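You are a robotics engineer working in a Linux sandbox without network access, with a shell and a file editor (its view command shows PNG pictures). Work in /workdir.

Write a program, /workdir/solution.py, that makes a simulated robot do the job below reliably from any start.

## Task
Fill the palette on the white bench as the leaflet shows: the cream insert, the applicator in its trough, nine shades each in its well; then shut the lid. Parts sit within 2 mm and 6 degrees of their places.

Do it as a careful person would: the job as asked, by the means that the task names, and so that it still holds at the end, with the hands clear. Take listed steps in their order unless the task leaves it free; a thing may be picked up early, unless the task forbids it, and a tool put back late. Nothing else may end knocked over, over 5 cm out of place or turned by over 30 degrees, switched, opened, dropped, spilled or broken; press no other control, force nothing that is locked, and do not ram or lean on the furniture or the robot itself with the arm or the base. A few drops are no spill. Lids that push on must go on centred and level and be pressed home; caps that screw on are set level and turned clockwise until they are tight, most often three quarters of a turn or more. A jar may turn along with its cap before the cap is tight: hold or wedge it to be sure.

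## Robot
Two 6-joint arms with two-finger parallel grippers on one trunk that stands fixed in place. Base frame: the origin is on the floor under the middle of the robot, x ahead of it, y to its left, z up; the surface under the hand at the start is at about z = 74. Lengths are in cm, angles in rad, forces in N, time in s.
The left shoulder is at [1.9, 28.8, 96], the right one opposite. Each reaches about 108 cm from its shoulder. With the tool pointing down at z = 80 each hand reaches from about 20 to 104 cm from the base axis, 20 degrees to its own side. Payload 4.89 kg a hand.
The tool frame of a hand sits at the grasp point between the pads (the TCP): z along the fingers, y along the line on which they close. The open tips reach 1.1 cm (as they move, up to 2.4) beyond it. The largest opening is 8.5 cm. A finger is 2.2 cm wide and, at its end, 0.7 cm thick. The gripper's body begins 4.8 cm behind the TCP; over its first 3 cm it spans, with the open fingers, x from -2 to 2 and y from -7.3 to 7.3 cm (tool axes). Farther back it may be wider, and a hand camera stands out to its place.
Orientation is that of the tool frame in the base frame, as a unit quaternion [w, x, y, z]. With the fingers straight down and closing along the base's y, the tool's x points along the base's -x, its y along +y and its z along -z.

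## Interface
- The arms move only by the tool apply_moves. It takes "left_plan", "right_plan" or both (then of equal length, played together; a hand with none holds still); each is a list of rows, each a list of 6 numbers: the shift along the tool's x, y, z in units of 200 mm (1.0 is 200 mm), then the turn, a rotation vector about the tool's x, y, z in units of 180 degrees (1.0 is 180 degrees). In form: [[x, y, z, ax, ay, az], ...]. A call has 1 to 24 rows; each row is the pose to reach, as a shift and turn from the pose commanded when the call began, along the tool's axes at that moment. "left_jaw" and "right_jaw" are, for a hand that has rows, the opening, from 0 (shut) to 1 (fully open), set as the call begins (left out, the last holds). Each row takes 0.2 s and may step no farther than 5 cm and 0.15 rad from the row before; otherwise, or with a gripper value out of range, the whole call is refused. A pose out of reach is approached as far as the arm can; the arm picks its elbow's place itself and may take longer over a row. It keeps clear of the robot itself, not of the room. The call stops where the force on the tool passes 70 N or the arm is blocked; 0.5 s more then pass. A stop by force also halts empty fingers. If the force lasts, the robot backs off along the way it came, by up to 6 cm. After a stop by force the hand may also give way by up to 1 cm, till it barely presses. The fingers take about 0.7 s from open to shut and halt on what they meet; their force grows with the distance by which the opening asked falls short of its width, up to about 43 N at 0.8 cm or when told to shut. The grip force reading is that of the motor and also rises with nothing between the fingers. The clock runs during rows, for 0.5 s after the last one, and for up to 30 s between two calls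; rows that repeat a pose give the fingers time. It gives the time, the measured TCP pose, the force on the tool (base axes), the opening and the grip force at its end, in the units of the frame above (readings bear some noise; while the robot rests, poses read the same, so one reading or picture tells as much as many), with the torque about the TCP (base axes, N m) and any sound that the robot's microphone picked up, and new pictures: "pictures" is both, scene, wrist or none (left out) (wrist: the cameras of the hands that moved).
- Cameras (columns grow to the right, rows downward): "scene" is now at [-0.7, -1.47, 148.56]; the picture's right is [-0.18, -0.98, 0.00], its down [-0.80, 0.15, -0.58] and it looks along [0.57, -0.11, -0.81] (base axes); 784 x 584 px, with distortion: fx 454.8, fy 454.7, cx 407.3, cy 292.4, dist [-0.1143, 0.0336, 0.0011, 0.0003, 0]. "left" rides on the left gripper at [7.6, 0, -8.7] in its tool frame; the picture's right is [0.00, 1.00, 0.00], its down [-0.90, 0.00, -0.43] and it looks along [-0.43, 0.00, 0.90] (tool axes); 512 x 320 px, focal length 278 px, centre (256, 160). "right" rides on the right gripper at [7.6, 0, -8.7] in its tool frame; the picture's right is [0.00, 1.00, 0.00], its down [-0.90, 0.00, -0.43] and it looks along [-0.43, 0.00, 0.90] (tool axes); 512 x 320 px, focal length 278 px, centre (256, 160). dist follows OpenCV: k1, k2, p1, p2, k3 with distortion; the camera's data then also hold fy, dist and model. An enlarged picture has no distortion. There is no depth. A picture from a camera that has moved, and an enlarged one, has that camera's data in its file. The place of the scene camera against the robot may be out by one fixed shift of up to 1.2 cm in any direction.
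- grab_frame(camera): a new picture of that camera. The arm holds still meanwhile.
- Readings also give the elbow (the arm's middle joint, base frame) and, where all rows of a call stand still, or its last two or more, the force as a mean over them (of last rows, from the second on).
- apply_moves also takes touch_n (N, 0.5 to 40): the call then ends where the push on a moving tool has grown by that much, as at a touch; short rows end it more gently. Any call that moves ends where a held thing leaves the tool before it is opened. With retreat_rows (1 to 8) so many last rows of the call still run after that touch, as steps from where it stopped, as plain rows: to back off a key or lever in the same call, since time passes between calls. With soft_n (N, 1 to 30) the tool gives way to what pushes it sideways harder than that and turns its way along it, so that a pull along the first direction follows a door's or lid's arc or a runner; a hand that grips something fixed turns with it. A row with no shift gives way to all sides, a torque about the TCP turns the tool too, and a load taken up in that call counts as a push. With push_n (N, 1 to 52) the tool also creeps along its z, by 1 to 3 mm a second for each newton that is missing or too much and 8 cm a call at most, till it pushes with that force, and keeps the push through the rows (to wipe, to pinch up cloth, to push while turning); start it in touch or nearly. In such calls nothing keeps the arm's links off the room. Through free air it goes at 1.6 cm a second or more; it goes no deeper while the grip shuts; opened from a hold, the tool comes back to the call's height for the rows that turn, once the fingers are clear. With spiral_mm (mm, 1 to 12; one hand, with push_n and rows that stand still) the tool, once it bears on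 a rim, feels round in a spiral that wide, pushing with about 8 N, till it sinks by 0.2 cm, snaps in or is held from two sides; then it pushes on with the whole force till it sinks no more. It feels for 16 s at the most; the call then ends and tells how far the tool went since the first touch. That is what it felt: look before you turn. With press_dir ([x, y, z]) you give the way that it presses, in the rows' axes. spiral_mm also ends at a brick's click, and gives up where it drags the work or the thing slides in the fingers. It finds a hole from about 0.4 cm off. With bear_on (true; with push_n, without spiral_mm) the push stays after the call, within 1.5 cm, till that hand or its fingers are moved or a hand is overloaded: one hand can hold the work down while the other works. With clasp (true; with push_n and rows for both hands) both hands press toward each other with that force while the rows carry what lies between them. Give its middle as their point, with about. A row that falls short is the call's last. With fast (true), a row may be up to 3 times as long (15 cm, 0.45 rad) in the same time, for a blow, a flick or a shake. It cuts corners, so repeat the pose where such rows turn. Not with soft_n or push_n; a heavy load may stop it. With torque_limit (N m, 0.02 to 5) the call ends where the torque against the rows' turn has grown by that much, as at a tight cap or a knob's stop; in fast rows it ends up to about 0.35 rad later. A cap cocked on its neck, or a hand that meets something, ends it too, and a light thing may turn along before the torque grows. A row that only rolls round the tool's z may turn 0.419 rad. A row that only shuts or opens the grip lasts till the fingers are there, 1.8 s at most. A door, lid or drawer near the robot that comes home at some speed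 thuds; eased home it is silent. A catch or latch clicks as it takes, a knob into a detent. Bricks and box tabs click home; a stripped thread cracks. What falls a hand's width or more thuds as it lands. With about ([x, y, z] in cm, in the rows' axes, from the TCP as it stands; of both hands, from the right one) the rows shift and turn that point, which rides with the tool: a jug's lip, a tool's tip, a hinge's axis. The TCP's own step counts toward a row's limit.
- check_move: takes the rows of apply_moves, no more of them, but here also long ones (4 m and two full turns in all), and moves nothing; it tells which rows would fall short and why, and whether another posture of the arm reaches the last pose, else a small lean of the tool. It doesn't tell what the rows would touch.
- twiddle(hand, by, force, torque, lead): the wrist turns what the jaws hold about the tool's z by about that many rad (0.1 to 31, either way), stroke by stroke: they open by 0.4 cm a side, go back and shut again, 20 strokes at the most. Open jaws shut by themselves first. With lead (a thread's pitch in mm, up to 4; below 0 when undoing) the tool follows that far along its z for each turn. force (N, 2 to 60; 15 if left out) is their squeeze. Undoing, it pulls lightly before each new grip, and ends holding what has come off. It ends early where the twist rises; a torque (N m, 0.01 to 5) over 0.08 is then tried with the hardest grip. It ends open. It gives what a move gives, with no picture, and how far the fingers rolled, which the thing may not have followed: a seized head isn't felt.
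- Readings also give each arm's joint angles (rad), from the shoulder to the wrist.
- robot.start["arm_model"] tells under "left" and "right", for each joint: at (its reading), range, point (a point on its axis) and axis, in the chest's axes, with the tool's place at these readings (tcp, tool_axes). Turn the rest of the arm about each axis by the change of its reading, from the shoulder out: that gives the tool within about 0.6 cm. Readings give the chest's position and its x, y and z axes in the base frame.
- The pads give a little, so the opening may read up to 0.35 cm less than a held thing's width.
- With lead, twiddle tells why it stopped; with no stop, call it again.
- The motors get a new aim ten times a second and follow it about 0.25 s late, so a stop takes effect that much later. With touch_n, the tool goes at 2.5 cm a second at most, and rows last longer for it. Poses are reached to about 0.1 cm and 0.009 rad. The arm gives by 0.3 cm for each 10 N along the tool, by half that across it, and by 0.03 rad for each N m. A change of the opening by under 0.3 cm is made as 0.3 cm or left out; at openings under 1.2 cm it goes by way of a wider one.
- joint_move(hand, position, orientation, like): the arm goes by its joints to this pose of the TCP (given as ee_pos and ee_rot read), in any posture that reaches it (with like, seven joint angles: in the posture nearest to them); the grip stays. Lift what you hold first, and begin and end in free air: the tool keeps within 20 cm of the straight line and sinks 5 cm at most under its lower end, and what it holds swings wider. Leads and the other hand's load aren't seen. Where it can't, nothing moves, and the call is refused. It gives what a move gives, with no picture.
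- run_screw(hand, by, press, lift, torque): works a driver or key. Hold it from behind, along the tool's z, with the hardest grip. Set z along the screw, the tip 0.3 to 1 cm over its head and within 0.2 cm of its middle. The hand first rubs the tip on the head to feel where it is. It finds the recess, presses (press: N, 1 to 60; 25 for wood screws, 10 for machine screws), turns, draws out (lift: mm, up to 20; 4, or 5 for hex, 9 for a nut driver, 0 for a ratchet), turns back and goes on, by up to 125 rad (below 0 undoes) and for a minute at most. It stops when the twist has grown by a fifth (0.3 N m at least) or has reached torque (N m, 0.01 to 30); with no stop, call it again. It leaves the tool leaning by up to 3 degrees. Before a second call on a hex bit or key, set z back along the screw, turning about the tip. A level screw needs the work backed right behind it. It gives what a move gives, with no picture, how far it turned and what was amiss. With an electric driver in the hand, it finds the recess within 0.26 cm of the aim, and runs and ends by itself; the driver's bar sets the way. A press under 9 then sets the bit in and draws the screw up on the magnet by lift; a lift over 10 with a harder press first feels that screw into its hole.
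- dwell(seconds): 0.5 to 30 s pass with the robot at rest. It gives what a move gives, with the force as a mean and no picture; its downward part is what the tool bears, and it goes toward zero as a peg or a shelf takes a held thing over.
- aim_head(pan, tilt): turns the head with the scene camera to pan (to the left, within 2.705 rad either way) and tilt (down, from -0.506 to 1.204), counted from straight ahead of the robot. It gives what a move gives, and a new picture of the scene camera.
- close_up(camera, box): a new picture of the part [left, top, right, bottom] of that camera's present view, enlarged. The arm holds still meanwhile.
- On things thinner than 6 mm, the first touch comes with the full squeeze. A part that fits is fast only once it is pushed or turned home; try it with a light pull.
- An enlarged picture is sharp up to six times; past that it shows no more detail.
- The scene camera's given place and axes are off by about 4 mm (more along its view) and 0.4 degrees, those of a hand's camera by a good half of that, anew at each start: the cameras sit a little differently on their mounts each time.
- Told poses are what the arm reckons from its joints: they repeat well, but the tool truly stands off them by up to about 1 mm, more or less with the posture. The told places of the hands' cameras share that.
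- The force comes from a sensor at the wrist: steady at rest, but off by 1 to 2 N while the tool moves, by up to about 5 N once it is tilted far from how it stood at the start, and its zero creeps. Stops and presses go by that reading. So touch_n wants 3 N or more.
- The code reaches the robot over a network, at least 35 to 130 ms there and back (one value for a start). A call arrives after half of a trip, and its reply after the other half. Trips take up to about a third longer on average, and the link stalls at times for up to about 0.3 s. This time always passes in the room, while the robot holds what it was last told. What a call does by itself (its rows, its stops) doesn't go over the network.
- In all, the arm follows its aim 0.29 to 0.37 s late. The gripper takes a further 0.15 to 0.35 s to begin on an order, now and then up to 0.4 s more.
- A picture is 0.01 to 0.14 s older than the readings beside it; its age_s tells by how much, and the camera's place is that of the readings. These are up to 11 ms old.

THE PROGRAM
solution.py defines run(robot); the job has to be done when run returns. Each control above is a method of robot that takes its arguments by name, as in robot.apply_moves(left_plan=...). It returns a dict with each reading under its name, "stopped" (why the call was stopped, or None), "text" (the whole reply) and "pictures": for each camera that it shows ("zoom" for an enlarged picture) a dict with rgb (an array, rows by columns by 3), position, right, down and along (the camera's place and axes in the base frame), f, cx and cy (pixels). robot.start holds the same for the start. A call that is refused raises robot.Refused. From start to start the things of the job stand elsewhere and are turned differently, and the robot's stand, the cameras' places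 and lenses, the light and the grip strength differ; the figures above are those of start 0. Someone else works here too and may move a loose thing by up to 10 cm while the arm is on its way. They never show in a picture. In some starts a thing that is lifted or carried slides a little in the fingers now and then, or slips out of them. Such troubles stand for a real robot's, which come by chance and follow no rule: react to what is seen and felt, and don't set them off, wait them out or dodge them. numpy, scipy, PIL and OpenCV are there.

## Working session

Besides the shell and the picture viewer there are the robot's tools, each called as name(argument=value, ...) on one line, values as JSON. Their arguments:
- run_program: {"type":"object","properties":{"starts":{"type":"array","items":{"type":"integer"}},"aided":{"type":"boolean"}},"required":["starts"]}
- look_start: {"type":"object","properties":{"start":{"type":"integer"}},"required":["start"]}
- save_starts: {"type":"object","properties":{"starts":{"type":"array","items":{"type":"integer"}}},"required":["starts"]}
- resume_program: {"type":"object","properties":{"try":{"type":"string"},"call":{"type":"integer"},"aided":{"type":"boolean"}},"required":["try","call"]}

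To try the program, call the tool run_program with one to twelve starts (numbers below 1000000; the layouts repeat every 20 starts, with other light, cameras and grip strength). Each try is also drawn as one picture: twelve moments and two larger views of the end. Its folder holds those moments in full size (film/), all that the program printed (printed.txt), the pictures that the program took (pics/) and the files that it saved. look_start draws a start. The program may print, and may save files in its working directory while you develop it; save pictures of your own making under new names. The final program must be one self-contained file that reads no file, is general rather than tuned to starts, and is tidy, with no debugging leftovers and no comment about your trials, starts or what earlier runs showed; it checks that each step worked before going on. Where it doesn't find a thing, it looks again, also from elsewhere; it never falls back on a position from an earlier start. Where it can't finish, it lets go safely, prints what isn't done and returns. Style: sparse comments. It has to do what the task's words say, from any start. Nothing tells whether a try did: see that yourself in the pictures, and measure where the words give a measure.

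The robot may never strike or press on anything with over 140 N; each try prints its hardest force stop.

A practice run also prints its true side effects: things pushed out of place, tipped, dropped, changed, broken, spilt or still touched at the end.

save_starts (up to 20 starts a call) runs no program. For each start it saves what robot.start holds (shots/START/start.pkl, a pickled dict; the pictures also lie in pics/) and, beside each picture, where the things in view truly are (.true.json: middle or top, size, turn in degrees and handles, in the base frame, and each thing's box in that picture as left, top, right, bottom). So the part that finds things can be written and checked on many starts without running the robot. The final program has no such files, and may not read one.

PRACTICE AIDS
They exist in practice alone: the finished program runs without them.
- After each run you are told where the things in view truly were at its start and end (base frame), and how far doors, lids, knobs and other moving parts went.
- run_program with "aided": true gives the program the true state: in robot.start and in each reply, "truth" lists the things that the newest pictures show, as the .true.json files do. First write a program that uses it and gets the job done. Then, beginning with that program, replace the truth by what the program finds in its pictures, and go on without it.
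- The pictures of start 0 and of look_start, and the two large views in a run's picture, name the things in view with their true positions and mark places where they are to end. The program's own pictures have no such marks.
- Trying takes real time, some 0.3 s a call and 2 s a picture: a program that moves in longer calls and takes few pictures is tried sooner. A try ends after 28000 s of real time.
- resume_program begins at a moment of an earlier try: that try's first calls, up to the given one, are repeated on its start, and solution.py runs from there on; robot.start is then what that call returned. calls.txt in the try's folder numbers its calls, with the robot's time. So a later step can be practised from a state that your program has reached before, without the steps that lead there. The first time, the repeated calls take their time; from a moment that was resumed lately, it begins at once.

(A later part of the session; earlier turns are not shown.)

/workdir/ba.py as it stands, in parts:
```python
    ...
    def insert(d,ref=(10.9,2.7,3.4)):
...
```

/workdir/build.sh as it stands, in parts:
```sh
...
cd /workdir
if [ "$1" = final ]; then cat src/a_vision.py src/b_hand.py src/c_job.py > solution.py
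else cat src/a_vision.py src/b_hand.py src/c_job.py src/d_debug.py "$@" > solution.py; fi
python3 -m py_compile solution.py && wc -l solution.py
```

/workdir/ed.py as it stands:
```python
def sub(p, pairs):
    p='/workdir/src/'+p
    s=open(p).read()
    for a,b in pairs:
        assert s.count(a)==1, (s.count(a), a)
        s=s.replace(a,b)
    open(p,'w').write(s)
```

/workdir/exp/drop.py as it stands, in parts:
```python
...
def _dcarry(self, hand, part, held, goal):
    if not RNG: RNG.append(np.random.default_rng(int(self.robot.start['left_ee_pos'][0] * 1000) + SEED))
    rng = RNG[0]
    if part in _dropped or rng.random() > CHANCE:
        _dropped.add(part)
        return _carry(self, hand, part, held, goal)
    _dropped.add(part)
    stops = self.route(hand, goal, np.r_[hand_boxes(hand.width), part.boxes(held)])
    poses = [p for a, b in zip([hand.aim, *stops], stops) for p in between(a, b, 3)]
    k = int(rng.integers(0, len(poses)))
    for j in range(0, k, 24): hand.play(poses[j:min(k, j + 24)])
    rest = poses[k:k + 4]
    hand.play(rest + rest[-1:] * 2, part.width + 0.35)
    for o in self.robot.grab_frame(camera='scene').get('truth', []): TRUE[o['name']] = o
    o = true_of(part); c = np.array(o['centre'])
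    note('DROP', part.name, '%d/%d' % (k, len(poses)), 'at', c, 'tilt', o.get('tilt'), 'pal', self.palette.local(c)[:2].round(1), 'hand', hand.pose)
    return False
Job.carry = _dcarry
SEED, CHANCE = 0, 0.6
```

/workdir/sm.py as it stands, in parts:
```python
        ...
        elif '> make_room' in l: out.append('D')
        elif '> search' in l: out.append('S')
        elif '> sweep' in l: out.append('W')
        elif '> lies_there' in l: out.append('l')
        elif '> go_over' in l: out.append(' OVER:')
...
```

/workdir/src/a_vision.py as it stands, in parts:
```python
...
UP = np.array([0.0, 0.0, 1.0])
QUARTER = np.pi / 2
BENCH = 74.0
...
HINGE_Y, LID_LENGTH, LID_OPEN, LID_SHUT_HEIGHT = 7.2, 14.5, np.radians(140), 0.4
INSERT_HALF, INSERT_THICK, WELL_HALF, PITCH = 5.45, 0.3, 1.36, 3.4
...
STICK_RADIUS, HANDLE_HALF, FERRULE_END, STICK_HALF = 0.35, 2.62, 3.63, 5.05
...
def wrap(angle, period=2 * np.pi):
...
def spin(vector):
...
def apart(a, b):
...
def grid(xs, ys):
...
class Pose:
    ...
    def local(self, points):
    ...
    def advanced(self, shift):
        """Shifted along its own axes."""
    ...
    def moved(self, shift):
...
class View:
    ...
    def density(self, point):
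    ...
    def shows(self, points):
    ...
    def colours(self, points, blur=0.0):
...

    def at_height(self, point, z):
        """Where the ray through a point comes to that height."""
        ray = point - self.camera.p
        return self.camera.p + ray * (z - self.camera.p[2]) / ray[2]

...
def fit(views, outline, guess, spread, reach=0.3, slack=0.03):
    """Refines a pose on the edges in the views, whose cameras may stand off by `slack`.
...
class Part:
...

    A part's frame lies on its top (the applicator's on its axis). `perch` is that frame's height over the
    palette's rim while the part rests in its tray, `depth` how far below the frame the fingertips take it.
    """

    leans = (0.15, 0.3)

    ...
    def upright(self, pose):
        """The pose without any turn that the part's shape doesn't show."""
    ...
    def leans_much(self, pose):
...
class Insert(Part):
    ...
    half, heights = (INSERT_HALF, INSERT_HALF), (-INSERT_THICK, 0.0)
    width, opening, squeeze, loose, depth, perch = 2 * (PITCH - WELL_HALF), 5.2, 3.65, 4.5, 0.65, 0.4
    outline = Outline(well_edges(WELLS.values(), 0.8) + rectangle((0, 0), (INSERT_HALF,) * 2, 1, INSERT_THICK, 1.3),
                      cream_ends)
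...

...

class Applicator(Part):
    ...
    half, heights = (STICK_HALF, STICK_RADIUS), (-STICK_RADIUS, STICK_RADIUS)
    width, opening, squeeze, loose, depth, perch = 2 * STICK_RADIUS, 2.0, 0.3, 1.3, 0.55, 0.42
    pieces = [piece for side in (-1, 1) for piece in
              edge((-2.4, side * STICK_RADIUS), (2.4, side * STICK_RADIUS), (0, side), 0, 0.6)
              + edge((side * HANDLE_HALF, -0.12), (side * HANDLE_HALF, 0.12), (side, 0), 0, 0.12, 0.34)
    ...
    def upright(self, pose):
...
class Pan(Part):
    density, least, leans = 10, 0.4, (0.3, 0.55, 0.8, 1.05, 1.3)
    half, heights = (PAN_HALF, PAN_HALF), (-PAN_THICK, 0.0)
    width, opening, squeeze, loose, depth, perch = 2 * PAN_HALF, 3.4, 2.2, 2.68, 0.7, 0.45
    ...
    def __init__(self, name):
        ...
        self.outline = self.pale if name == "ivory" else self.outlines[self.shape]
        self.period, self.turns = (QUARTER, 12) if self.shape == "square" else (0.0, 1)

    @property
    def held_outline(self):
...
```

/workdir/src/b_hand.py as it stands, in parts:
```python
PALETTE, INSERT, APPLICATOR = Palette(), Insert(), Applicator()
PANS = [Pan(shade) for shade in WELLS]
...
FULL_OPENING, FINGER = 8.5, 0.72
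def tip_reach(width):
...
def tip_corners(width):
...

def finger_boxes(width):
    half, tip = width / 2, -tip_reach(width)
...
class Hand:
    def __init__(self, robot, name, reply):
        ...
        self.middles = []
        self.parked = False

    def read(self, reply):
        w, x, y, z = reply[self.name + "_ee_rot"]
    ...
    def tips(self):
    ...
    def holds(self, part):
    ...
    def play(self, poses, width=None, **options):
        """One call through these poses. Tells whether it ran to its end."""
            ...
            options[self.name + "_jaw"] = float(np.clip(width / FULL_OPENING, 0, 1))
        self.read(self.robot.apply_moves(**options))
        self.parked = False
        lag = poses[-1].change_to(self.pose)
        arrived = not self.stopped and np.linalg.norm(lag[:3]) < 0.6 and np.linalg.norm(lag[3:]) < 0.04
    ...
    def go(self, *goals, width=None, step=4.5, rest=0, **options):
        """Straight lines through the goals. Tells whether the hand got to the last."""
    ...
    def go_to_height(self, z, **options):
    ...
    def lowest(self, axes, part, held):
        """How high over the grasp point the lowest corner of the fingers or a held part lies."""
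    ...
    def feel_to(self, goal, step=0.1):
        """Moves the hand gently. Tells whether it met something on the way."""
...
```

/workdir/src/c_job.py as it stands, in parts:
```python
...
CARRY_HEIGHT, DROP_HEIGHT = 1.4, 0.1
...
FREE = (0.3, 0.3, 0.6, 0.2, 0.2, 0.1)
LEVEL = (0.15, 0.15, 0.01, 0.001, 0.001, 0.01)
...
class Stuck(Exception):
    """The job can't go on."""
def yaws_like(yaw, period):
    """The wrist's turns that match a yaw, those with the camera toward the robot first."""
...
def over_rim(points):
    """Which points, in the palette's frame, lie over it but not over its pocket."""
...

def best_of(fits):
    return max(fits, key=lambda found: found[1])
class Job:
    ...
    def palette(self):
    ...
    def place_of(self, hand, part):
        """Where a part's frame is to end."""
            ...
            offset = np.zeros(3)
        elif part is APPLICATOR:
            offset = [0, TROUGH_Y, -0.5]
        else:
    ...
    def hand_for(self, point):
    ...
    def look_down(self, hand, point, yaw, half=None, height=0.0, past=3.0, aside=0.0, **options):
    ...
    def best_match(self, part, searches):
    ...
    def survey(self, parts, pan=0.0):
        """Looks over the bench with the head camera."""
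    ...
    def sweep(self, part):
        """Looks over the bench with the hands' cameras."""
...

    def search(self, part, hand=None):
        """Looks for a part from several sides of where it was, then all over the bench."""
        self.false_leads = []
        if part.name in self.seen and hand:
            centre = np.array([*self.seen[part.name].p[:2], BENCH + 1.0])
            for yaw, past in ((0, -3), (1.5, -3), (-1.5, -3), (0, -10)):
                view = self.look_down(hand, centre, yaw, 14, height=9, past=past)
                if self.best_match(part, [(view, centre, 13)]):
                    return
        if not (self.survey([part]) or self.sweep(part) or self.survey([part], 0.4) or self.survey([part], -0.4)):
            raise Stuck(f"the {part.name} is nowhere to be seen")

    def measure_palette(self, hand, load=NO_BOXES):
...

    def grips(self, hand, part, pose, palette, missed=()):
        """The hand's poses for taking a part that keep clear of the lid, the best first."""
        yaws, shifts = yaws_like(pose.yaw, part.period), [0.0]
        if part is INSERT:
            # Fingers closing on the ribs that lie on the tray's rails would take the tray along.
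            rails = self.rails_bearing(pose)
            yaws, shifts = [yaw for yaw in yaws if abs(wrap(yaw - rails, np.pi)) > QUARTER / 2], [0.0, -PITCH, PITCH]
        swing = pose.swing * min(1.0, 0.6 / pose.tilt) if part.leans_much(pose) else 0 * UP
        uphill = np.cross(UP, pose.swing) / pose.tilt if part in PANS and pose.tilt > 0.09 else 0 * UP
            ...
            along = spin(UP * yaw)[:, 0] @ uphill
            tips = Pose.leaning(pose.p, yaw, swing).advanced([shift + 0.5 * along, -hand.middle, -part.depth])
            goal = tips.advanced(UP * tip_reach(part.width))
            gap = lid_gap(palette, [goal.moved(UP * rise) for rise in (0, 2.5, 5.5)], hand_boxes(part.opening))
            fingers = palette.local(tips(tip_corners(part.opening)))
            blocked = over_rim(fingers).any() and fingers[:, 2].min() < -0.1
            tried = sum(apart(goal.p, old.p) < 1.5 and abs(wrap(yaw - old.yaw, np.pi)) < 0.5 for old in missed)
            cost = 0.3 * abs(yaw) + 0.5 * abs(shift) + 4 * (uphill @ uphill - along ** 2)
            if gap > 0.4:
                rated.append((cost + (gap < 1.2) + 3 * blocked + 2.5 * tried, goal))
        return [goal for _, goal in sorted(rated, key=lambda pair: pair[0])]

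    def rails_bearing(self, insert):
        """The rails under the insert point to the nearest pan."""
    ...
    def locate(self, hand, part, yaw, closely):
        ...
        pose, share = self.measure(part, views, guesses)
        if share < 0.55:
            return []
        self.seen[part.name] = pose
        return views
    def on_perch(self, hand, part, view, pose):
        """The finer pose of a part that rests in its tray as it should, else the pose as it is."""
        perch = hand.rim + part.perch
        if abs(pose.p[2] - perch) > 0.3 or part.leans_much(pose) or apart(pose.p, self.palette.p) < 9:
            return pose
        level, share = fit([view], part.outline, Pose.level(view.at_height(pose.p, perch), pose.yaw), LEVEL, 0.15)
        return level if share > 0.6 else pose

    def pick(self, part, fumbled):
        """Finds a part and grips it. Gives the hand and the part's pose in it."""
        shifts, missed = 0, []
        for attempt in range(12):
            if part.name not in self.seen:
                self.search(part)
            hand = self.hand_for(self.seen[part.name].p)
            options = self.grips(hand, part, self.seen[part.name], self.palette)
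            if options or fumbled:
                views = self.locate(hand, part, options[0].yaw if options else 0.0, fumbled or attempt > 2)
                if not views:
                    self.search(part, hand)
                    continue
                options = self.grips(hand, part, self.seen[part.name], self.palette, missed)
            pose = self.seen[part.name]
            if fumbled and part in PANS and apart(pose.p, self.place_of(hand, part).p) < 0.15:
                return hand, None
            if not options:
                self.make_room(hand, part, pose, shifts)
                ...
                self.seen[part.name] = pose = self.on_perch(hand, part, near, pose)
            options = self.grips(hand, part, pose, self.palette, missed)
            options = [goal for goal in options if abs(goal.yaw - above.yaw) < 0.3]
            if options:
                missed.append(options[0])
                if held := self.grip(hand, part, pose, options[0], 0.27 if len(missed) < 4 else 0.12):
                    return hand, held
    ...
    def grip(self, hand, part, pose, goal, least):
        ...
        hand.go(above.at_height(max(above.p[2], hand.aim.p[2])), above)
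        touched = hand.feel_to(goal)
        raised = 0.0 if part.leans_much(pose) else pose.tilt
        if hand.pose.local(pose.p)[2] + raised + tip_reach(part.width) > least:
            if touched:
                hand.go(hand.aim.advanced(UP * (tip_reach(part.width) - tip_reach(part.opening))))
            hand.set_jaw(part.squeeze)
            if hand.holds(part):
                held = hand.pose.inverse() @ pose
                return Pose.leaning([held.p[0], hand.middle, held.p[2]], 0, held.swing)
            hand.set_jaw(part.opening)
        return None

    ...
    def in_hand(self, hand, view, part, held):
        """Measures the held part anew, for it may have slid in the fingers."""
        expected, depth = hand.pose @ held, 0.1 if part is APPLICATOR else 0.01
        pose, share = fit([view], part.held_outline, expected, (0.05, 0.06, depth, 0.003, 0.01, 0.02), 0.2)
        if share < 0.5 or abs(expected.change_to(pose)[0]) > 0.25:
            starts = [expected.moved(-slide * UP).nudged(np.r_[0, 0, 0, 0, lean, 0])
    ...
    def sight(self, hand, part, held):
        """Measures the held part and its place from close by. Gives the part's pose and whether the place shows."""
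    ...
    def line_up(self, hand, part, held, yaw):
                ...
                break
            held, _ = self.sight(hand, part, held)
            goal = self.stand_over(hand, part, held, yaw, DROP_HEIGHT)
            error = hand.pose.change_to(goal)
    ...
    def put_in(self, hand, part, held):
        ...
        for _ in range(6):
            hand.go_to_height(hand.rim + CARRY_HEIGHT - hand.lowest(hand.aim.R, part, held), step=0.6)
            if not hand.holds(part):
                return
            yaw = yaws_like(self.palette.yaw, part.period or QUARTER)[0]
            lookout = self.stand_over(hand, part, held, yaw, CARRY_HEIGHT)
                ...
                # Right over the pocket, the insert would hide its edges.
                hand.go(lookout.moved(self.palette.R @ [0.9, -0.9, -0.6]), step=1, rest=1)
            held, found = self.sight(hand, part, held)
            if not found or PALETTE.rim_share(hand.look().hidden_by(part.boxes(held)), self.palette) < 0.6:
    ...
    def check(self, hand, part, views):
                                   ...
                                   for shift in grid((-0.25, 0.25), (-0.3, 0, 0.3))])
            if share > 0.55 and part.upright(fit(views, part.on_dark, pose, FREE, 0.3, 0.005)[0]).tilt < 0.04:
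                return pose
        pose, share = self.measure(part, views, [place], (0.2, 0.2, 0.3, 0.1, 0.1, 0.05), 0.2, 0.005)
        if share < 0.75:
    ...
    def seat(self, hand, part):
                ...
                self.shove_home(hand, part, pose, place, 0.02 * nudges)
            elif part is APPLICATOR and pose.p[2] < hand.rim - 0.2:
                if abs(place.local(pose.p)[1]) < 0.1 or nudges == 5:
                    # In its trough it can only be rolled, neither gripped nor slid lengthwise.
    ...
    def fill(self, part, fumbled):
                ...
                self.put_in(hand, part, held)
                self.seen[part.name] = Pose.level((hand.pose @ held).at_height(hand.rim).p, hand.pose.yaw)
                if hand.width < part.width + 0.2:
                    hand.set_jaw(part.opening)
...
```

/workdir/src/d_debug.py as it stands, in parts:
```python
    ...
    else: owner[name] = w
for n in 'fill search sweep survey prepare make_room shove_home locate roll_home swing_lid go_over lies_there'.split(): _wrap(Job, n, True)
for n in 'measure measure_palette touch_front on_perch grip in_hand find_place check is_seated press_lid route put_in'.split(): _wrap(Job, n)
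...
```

View /tmp/v.png

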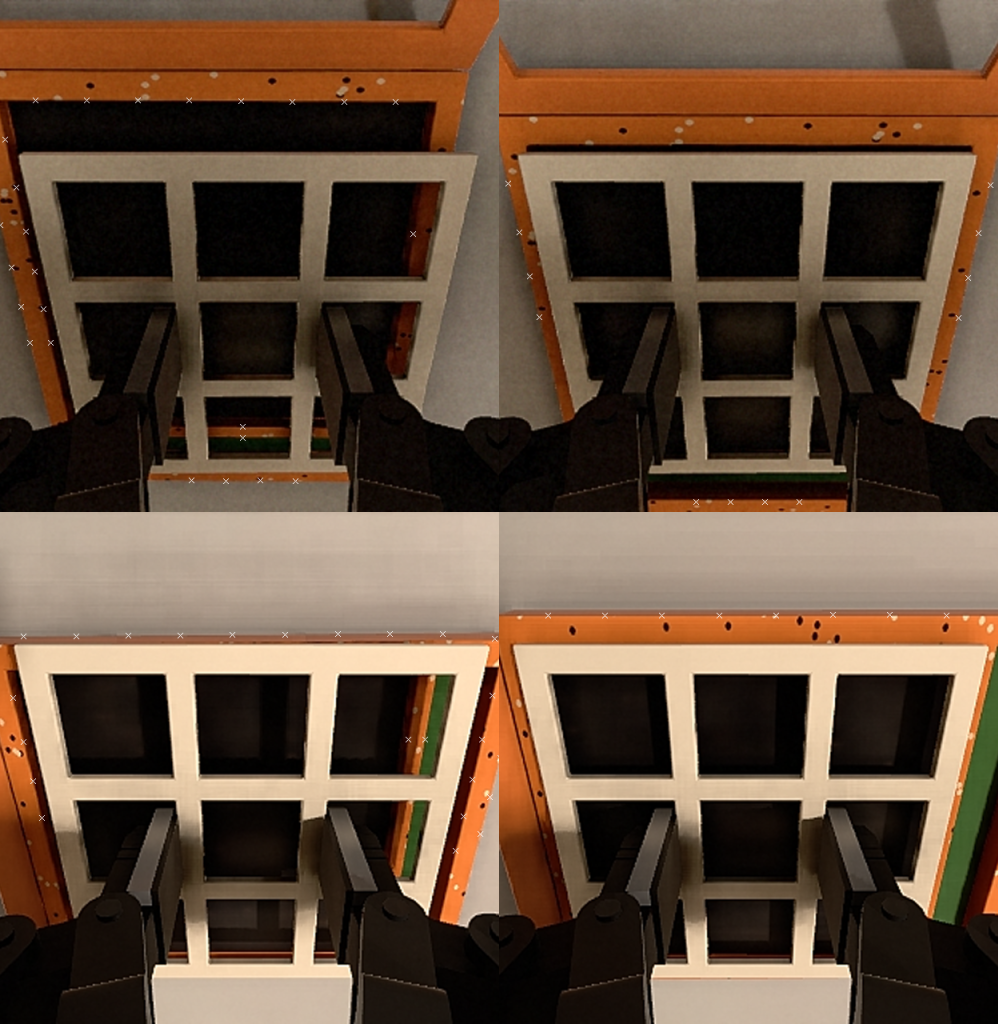

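```bash
cd /workdir && cp -r src src_v3 && cat > /tmp/e.py <<'EOF'
import sys; sys.path.insert(0,'/workdir')
from ed import sub
sub('a_vision.py',[
('''    def at_height(self, point, z):
        """Where the ray''','''    def roughness(self, points):
        """For those of the points that show: 0 on bare ground, up to 1 at the edge of anything."""
        around = points[:, None] + grid(*[(-0.05, 0.05)] * 2)
        logs = np.log(self.colours(around, 0.07 * self.density(points[0])) + 12)
        return np.minimum(np.linalg.norm(np.ptp(logs, axis=1), axis=-1) / 0.15, 1)[self.shows(points)]

    def at_height(self, point, z):
        """Where the ray'''),
('''    palette's rim while the part rests in its tray, `depth` how far below the frame the fingertips take it.
''','''    palette's rim while the part rests in its tray, `depth` how far below the frame the fingertips take it,
    `shifts` how far off its middle they may, and `agreement` the share of its edges that a true find shows.
'''),
("2 * (PITCH - WELL_HALF), 5.2, 3.65, 4.5, 0.65, 0.4\n","2 * (PITCH - WELL_HALF), 4.8, 3.65, 4.5, 0.65, 0.4\n    shifts, agreement = (0.0, -PITCH, PITCH), 0.65\n"),
("2 * STICK_RADIUS, 2.0, 0.3, 1.3, 0.55, 0.42\n","2 * STICK_RADIUS, 2.0, 0.3, 1.3, 0.55, 0.42\n    shifts, agreement = (0.0, -1.3, 1.3), 0.55\n"),
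("    density, least, leans = 10, 0.4, (0.3, 0.55, 0.8, 1.05, 1.3)\n","    density, least, leans, agreement = 10, 0.4, (0.3, 0.55, 0.8, 1.05), 0.8\n"),
('''        self.period, self.turns = (QUARTER, 12) if self.shape == "square" else (0.0, 1)
''','''        self.period, self.turns = (QUARTER, 12) if self.shape == "square" else (0.0, 1)
        self.shifts = (0.0, -0.6, 0.6, -1.1, 1.1) if self.shape == "square" else (0.0, -0.5, 0.5)
'''),
])
sub('b_hand.py',[
('''def finger_boxes(width):''','''def footprints(width):
    """The ground that the fingertips need."""
    across = width / 2 + np.linspace(0, FINGER + 0.2, 6)
    return grid(np.linspace(-1.25, 1.25, 13), np.r_[-across, across])


def finger_boxes(width):'''),
('''        self.read(self.robot.apply_moves(**options))
        self.parked = False
''','''        self.read(self.robot.apply_moves(**options))
        self.parked, self.travel = False, self.pose.p - self.aim.p
'''),
('''        self.parked = False

    def read''','''        self.parked, self.travel = False, np.zeros(3)

    def read'''),
])
sub('c_job.py',[
('''    def search(self, part, hand=None):
        """Looks for a part from several sides of where it was, then all over the bench."""
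        self.false_leads = []
        if part.name in self.seen and hand:
            centre = np.array([*self.seen[part.name].p[:2], BENCH + 1.0])
            for yaw, past in ((0, -3), (1.5, -3), (-1.5, -3), (0, -10)):
                view = self.look_down(hand, centre, yaw, 14, height=9, past=past)
                if self.best_match(part, [(view, centre, 13)]):
                    return
        if not (self.survey([part]) or self.sweep(part) or self.survey([part], 0.4) or self.survey([part], -0.4)):
            raise Stuck(f"the {part.name} is nowhere to be seen")
''','''    def look_around(self, hand, part, point):
        """Looks for a part from several sides of where it was."""
        centre = np.array([*point[:2], BENCH + 1.0])
        views = (self.look_down(hand, centre, yaw, 14, height=9, past=past)
                 for yaw, past in ((0, -3), (1.5, -3), (-1.5, -3), (0, -10)))
        return any(self.best_match(part, [(view, centre, 13)]) for view in views)

    def search(self, part):
        """Looks for a part all over the bench."""
        for pan in (0.0, 0.4, -0.4):
            if self.survey([part], pan) or (pan == 0 and self.sweep(part)):
                return
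            self.false_leads = []
        raise Stuck(f"the {part.name} is nowhere to be seen")
'''),
('''    def grips(self, hand, part, pose, palette, missed=()):
        """The hand's poses for taking a part that keep clear of the lid, the best first."""
        yaws, shifts = yaws_like(pose.yaw, part.period), [0.0]
        if part is INSERT:
            # Fingers closing on the ribs that lie on the tray's rails would take the tray along.
            rails = self.rails_bearing(pose)
            yaws, shifts = [yaw for yaw in yaws if abs(wrap(yaw - rails, np.pi)) > QUARTER / 2], [0.0, -PITCH, PITCH]
''','''    def is_perched(self, hand, part, pose):
        """Whether a part rests in its tray as it was laid out."""
        level = abs(pose.p[2] - hand.rim - part.perch) < 0.3 and not part.leans_much(pose)
        return level and apart(pose.p, self.palette.p) > 9

    def grips(self, hand, part, pose, palette, missed=(), views=()):
        """The hand's poses for taking a part that keep clear of the lid, the best first."""
        yaws, perched = yaws_like(pose.yaw, part.period), self.is_perched(hand, part, pose)
        shifts = [0.0] if perched and part is not INSERT else part.shifts
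        views = () if perched or part is INSERT else views
        # Fingers that reach under a part may catch what it lies on.
        depth = part.depth if perched or pose.p[2] < hand.rim - 0.15 else 0.05 - part.heights[0]
        if part is INSERT and perched:
            # Fingers closing on the ribs that lie on the tray's rails would take the tray along.
            yaws = [yaw for yaw in yaws if abs(wrap(yaw - self.rails_bearing(pose), np.pi)) > QUARTER / 2]
'''),
('''[shift + 0.5 * along, -hand.middle, -part.depth])''','''[shift + 0.4 * along, -hand.middle, -depth])'''),
('''            fingers = palette.local(tips(tip_corners(part.opening)))
            blocked = over_rim(fingers).any() and fingers[:, 2].min() < -0.1
            tried = sum(apart(goal.p, old.p) < 1.5 and abs(wrap(yaw - old.yaw, np.pi)) < 0.5 for old in missed)
            cost = 0.3 * abs(yaw) + 0.5 * abs(shift) + 4 * (uphill @ uphill - along ** 2)
            if gap > 0.4:
                rated.append((cost + (gap < 1.2) + 3 * blocked + 2.5 * tried, goal))
''','''            ground = tips(footprints(part.opening))
            clutter = np.concatenate([[0.0], *(view.roughness(ground) for view in views)]).mean()
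            tried = sum(np.exp(-apart(goal.p, old.p) ** 2) for old in missed if abs(wrap(yaw - old.yaw, np.pi)) < 0.5)
            cost = 0.3 * abs(yaw) + 0.6 * abs(shift) + 4 * (uphill @ uphill - along ** 2) + 15 * clutter + 3 * tried
            if gap > 0.4:
                rated.append((cost + (gap < 1.2) + 3 * in_rim(palette.local(ground)).any(), goal))
'''),
('''def best_of(fits):''','''def in_rim(points):
    """Which points, in the palette's frame, lie within its rim or its hinge."""
    return over_rim(points) & (points[:, 2] < np.where(points[:, 1] > HINGE_Y - 0.4, 0.3, -0.1))


def best_of(fits):'''),
('''        if share < 0.55:
            return []
''','''        if share < part.agreement:
            return []
'''),
('''        perch = hand.rim + part.perch
        if abs(pose.p[2] - perch) > 0.3 or part.leans_much(pose) or apart(pose.p, self.palette.p) < 9:
            return pose
        level, share = fit([view], part.outline, Pose.level(view.at_height(pose.p, perch), pose.yaw), LEVEL, 0.15)
''','''        if not self.is_perched(hand, part, pose):
            return pose
        start = Pose.level(view.at_height(pose.p, hand.rim + part.perch), pose.yaw)
        level, share = fit([view], part.outline, start, LEVEL, 0.15)
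'''),
('''        shifts, missed = 0, []
        for attempt in range(12):
            if part.name not in self.seen:
                self.search(part)
            hand = self.hand_for(self.seen[part.name].p)
''','''        shifts, missed, self.false_leads = 0, [], []
        if part.name not in self.seen:
            self.search(part)
        last_seen, failures = self.seen[part.name].p, 0
        for attempt in range(16):
            hand = self.hand_for(self.seen[part.name].p)
'''),
('''                if not views:
                    self.search(part, hand)
                    continue
                options = self.grips(hand, part, self.seen[part.name], self.palette, missed)
''','''                failures = 0 if views else failures + 1
                if not views:
                    self.false_leads += [(part.name, self.seen[part.name].p)] * (failures > 1)
                    if not self.look_around(hand, part, last_seen):
                        self.search(part)
                    continue
                last_seen = self.seen[part.name].p
                options = self.grips(hand, part, self.seen[part.name], self.palette, missed, views)
'''),
('''            options = self.grips(hand, part, pose, self.palette, missed)
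''','''            options = self.grips(hand, part, pose, self.palette, missed, views)
'''),
("0.27 if len(missed) < 4 else 0.12","0.24 if len(missed) < 4 else 0.12"),
('''        touched = hand.feel_to(goal)
''','''        hand.feel_to(goal)
'''),
('''            if touched:
                hand.go(hand.aim.advanced(UP * (tip_reach(part.width) - tip_reach(part.opening))))
''',''),
('''        expected, depth = hand.pose @ held, 0.1 if part is APPLICATOR else 0.01
        pose, share = fit([view], part.held_outline, expected, (0.05, 0.06, depth, 0.003, 0.01, 0.02), 0.2)
''','''        expected, depth, pitch = hand.pose @ held, 0.01 if part in PANS else 0.1, 0.04 if part is INSERT else 0.01
        pose, share = fit([view], part.held_outline, expected, (0.05, 0.06, depth, 0.003, pitch, 0.02), 0.2)
'''),
('''            held, _ = self.sight(hand, part, held)
            goal''','''            if part is not INSERT:
                held, _ = self.sight(hand, part, held)
            goal'''),
('''            hand.go_to_height(hand.rim + CARRY_HEIGHT - hand.lowest(hand.aim.R, part, held), step=0.6)
            if not hand.holds(part):
                return
''','''            if hand.holds(part):
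                hand.go_to_height(hand.rim + CARRY_HEIGHT - hand.lowest(hand.aim.R, part, held), step=0.6)
            if not hand.holds(part):
                return
'''),
('''                hand.go(lookout.moved(self.palette.R @ [0.9, -0.9, -0.6]), step=1, rest=1)
''','''                aside = np.copysign(1.0, -lookout.R[:, 1] @ self.palette.R[:, 1])
                hand.go(lookout.moved(spin(UP * yaw) @ [0.9, aside, -0.6]), step=1, rest=1)
'''),
('''            if share > 0.55 and part.upright(fit(views, part.on_dark, pose, FREE, 0.3, 0.005)[0]).tilt < 0.04:
                return pose
''','''            tilt = part.upright(fit(views, part.on_dark, pose, FREE, 0.3, 0.005)[0]).tilt
            return pose if share > 0.5 and tilt < 0.04 else None
'''),
("            elif part is APPLICATOR and pose.p[2] < hand.rim - 0.2:\n","            elif part is APPLICATOR:\n"),
('''                self.seen[part.name] = Pose.level((hand.pose @ held).at_height(hand.rim).p, hand.pose.yaw)
''','''                # A hand that loses its load runs on a little.
                overrun = hand.travel * min(1.0, 5 / (np.linalg.norm(hand.travel) + 0.01))
                self.seen[part.name] = Pose.level(hand.pose(held.p) - overrun, hand.pose.yaw).at_height(hand.rim)
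'''),
('''            if fumbled and part in PANS and apart(pose.p, self.place_of(hand, part).p) < 0.15:
                return hand, None
''','''            if fumbled and self.is_sunk(hand, part, pose):
                return hand, None
'''),
('''    def pick(self, part, fumbled):''','''    def is_sunk(self, hand, part, pose):
        """Whether a part lies down in its place, where the fingers can't take it."""
        place = self.place_of(hand, part)
        if part is APPLICATOR:
            return apart(pose.p, place.p) < 0.6 and pose.p[2] < hand.rim and pose.tilt < 0.04
        return apart(pose.p, place.p) < 0.12 and pose.p[2] + part.half[0] * pose.tilt < place.p[2] + 0.19

    def pick(self, part, fumbled):'''),
])
sub('d_debug.py',[("'fill search ","'fill search look_around ")])
s=open('/workdir/sm.py').read()
s=s.replace("        elif '> search' in l: out.append('S')\n","        elif '> search' in l: out.append('S')\n        elif '> look_around' in l: out.append('A')\n")
open('/workdir/sm.py','w').write(s)
s=open('/workdir/exp/drop.py').read()
s=s.replace("poses[k:k + 4]","poses[k:k + 3]").replace("hand.play(rest + rest[-1:] * 2, part.width + 0.35)","hand.play(rest + rest[-1:] * 2, part.width + 0.35); travel = hand.travel")
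s=s.replace("SEED, CHANCE = 0, 0.6","SEED, CHANCE = 1, 0.6")
open('/workdir/exp/drop.py','w').write(s)
EOF
python3 /tmp/e.py && ./build.sh exp/drop.py && grep -n "def pick" -A48 src/c_job.py | sed -n 1,50p
```

```text
1568 solution.py
376:    def pick(self, part, fumbled):
377-        """Finds a part and grips it. Gives the hand and the part's pose in it."""
378-        shifts, missed, self.false_leads = 0, [], []
379-        if part.name not in self.seen:
380-            self.search(part)
381-        last_seen, failures = self.seen[part.name].p, 0
382-        for attempt in range(16):
383-            hand = self.hand_for(self.seen[part.name].p)
384-            options = self.grips(hand, part, self.seen[part.name], self.palette)
385-            if options or fumbled:
386-                views = self.locate(hand, part, options[0].yaw if options else 0.0, fumbled or attempt > 2)
387-                failures = 0 if views else failures + 1
388-                if not views:
389-                    self.false_leads += [(part.name, self.seen[part.name].p)] * (failures > 1)
390-                    if not self.look_around(hand, part, last_seen):
391-                        self.search(part)
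392-                    continue
393-                last_seen = self.seen[part.name].p
394-                options = self.grips(hand, part, self.seen[part.name], self.palette, missed, views)
395-            pose = self.seen[part.name]
396-            if fumbled and self.is_sunk(hand, part, pose):
397-                return hand, None
398-            if not options:
399-                self.make_room(hand, part, pose, shifts)
400-                shifts += 1
401-                continue
402-            top = max(part.corners(pose)[:, 2].max(), hand.rim + 0.5)
403-            above = tips_at(np.array([*pose.p[:2], top + 1.5]), options[0].yaw, part.opening)
404-            if not self.fly(hand, above, width=part.opening):
405-                self.measure_palette(hand)
406-                continue
407-            near = hand.look(pose.p, max(part.half) + 1)
408-            if near.faces(pose):
409-                pose, share = self.measure(part, [*views, near], [pose])
410-                if share < 0.65 or fit([near], part.outline, pose, LEVEL, 0.15)[1] < 0.5:
411-                    continue
412-                self.seen[part.name] = pose = self.on_perch(hand, part, near, pose)
413-            options = self.grips(hand, part, pose, self.palette, missed, views)
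414-            options = [goal for goal in options if abs(goal.yaw - above.yaw) < 0.3]
415-            if options:
416-                missed.append(options[0])
417-                if held := self.grip(hand, part, pose, options[0], 0.24 if len(missed) < 4 else 0.12):
418-                    return hand, held
419-        raise Stuck(f"the {part.name} can't be picked up")
420-
421-    def grip(self, hand, part, pose, goal, least):
422-        """Takes a part if the fingertips get at least that far down its sides. Gives its pose in the hand."""
423-        above = goal.advanced(UP * (part.depth + 0.5 + np.sin(min(pose.tilt, 0.6))))
424-        hand.go(above.at_height(max(above.p[2], hand.aim.p[2])), above)
```

```bash
cd /workdir && ls && cat build.sh && wc -l src/*.py && cat exp/drop.py
```

```text
__pycache__
ap.py
ba.py
ba2.py
build.sh
cl.py
col.py
col2.py
col3.py
collect10.py
dump10.py
dump10b.py
dumpl.py
ed.py
exp
exphead.py
explib.py
fix0.npy
ih.py
ih2.py
lay.py
layouts.txt
miss.py
mont.py
nv.py
ov.py
pics
pl.py
rel.py
rp.py
rt.py
runs
shots
sm.py
solution.py
src
src_v1
src_v2
src_v3
start0
t.py
t1.py
t10.py
t2.py
t3.py
t4.py
t5.py
t6.py
t7.py
t8.py
t9.py
tr.sh
truth.py
vt.py
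vw.py
#!/bin/bash
# ./build.sh [extra files...]   or  ./build.sh final
cd /workdir
if [ "$1" = final ]; then cat src/a_vision.py src/b_hand.py src/c_job.py > solution.py
else cat src/a_vision.py src/b_hand.py src/c_job.py src/d_debug.py "$@" > solution.py; fi
python3 -m py_compile solution.py && wc -l solution.py
  572 src/a_vision.py
  161 src/b_hand.py
  723 src/c_job.py
   90 src/d_debug.py
 1546 total

# ======== drop injection
_carry = Job.carry; _dropped = set(); RNG = []
def _dcarry(self, hand, part, held, goal):
    if not RNG: RNG.append(np.random.default_rng(int(self.robot.start['left_ee_pos'][0] * 1000) + SEED))
    rng = RNG[0]
    if part in _dropped or rng.random() > CHANCE:
        _dropped.add(part)
        return _carry(self, hand, part, held, goal)
    _dropped.add(part)
    stops = self.route(hand, goal, np.r_[hand_boxes(hand.width), part.boxes(held)])
    poses = [p for a, b in zip([hand.aim, *stops], stops) for p in between(a, b, 3)]
    k = int(rng.integers(0, len(poses)))
    for j in range(0, k, 24): hand.play(poses[j:min(k, j + 24)])
    rest = poses[k:k + 3]
    hand.play(rest + rest[-1:] * 2, part.width + 0.35); travel = hand.travel
    for o in self.robot.grab_frame(camera='scene').get('truth', []): TRUE[o['name']] = o
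    o = true_of(part); c = np.array(o['centre'])
    note('DROP', part.name, '%d/%d' % (k, len(poses)), 'at', c, 'tilt', o.get('tilt'), 'pal', self.palette.local(c)[:2].round(1), 'hand', hand.pose)
    return False
Job.carry = _dcarry
SEED, CHANCE = 1, 0.6
```

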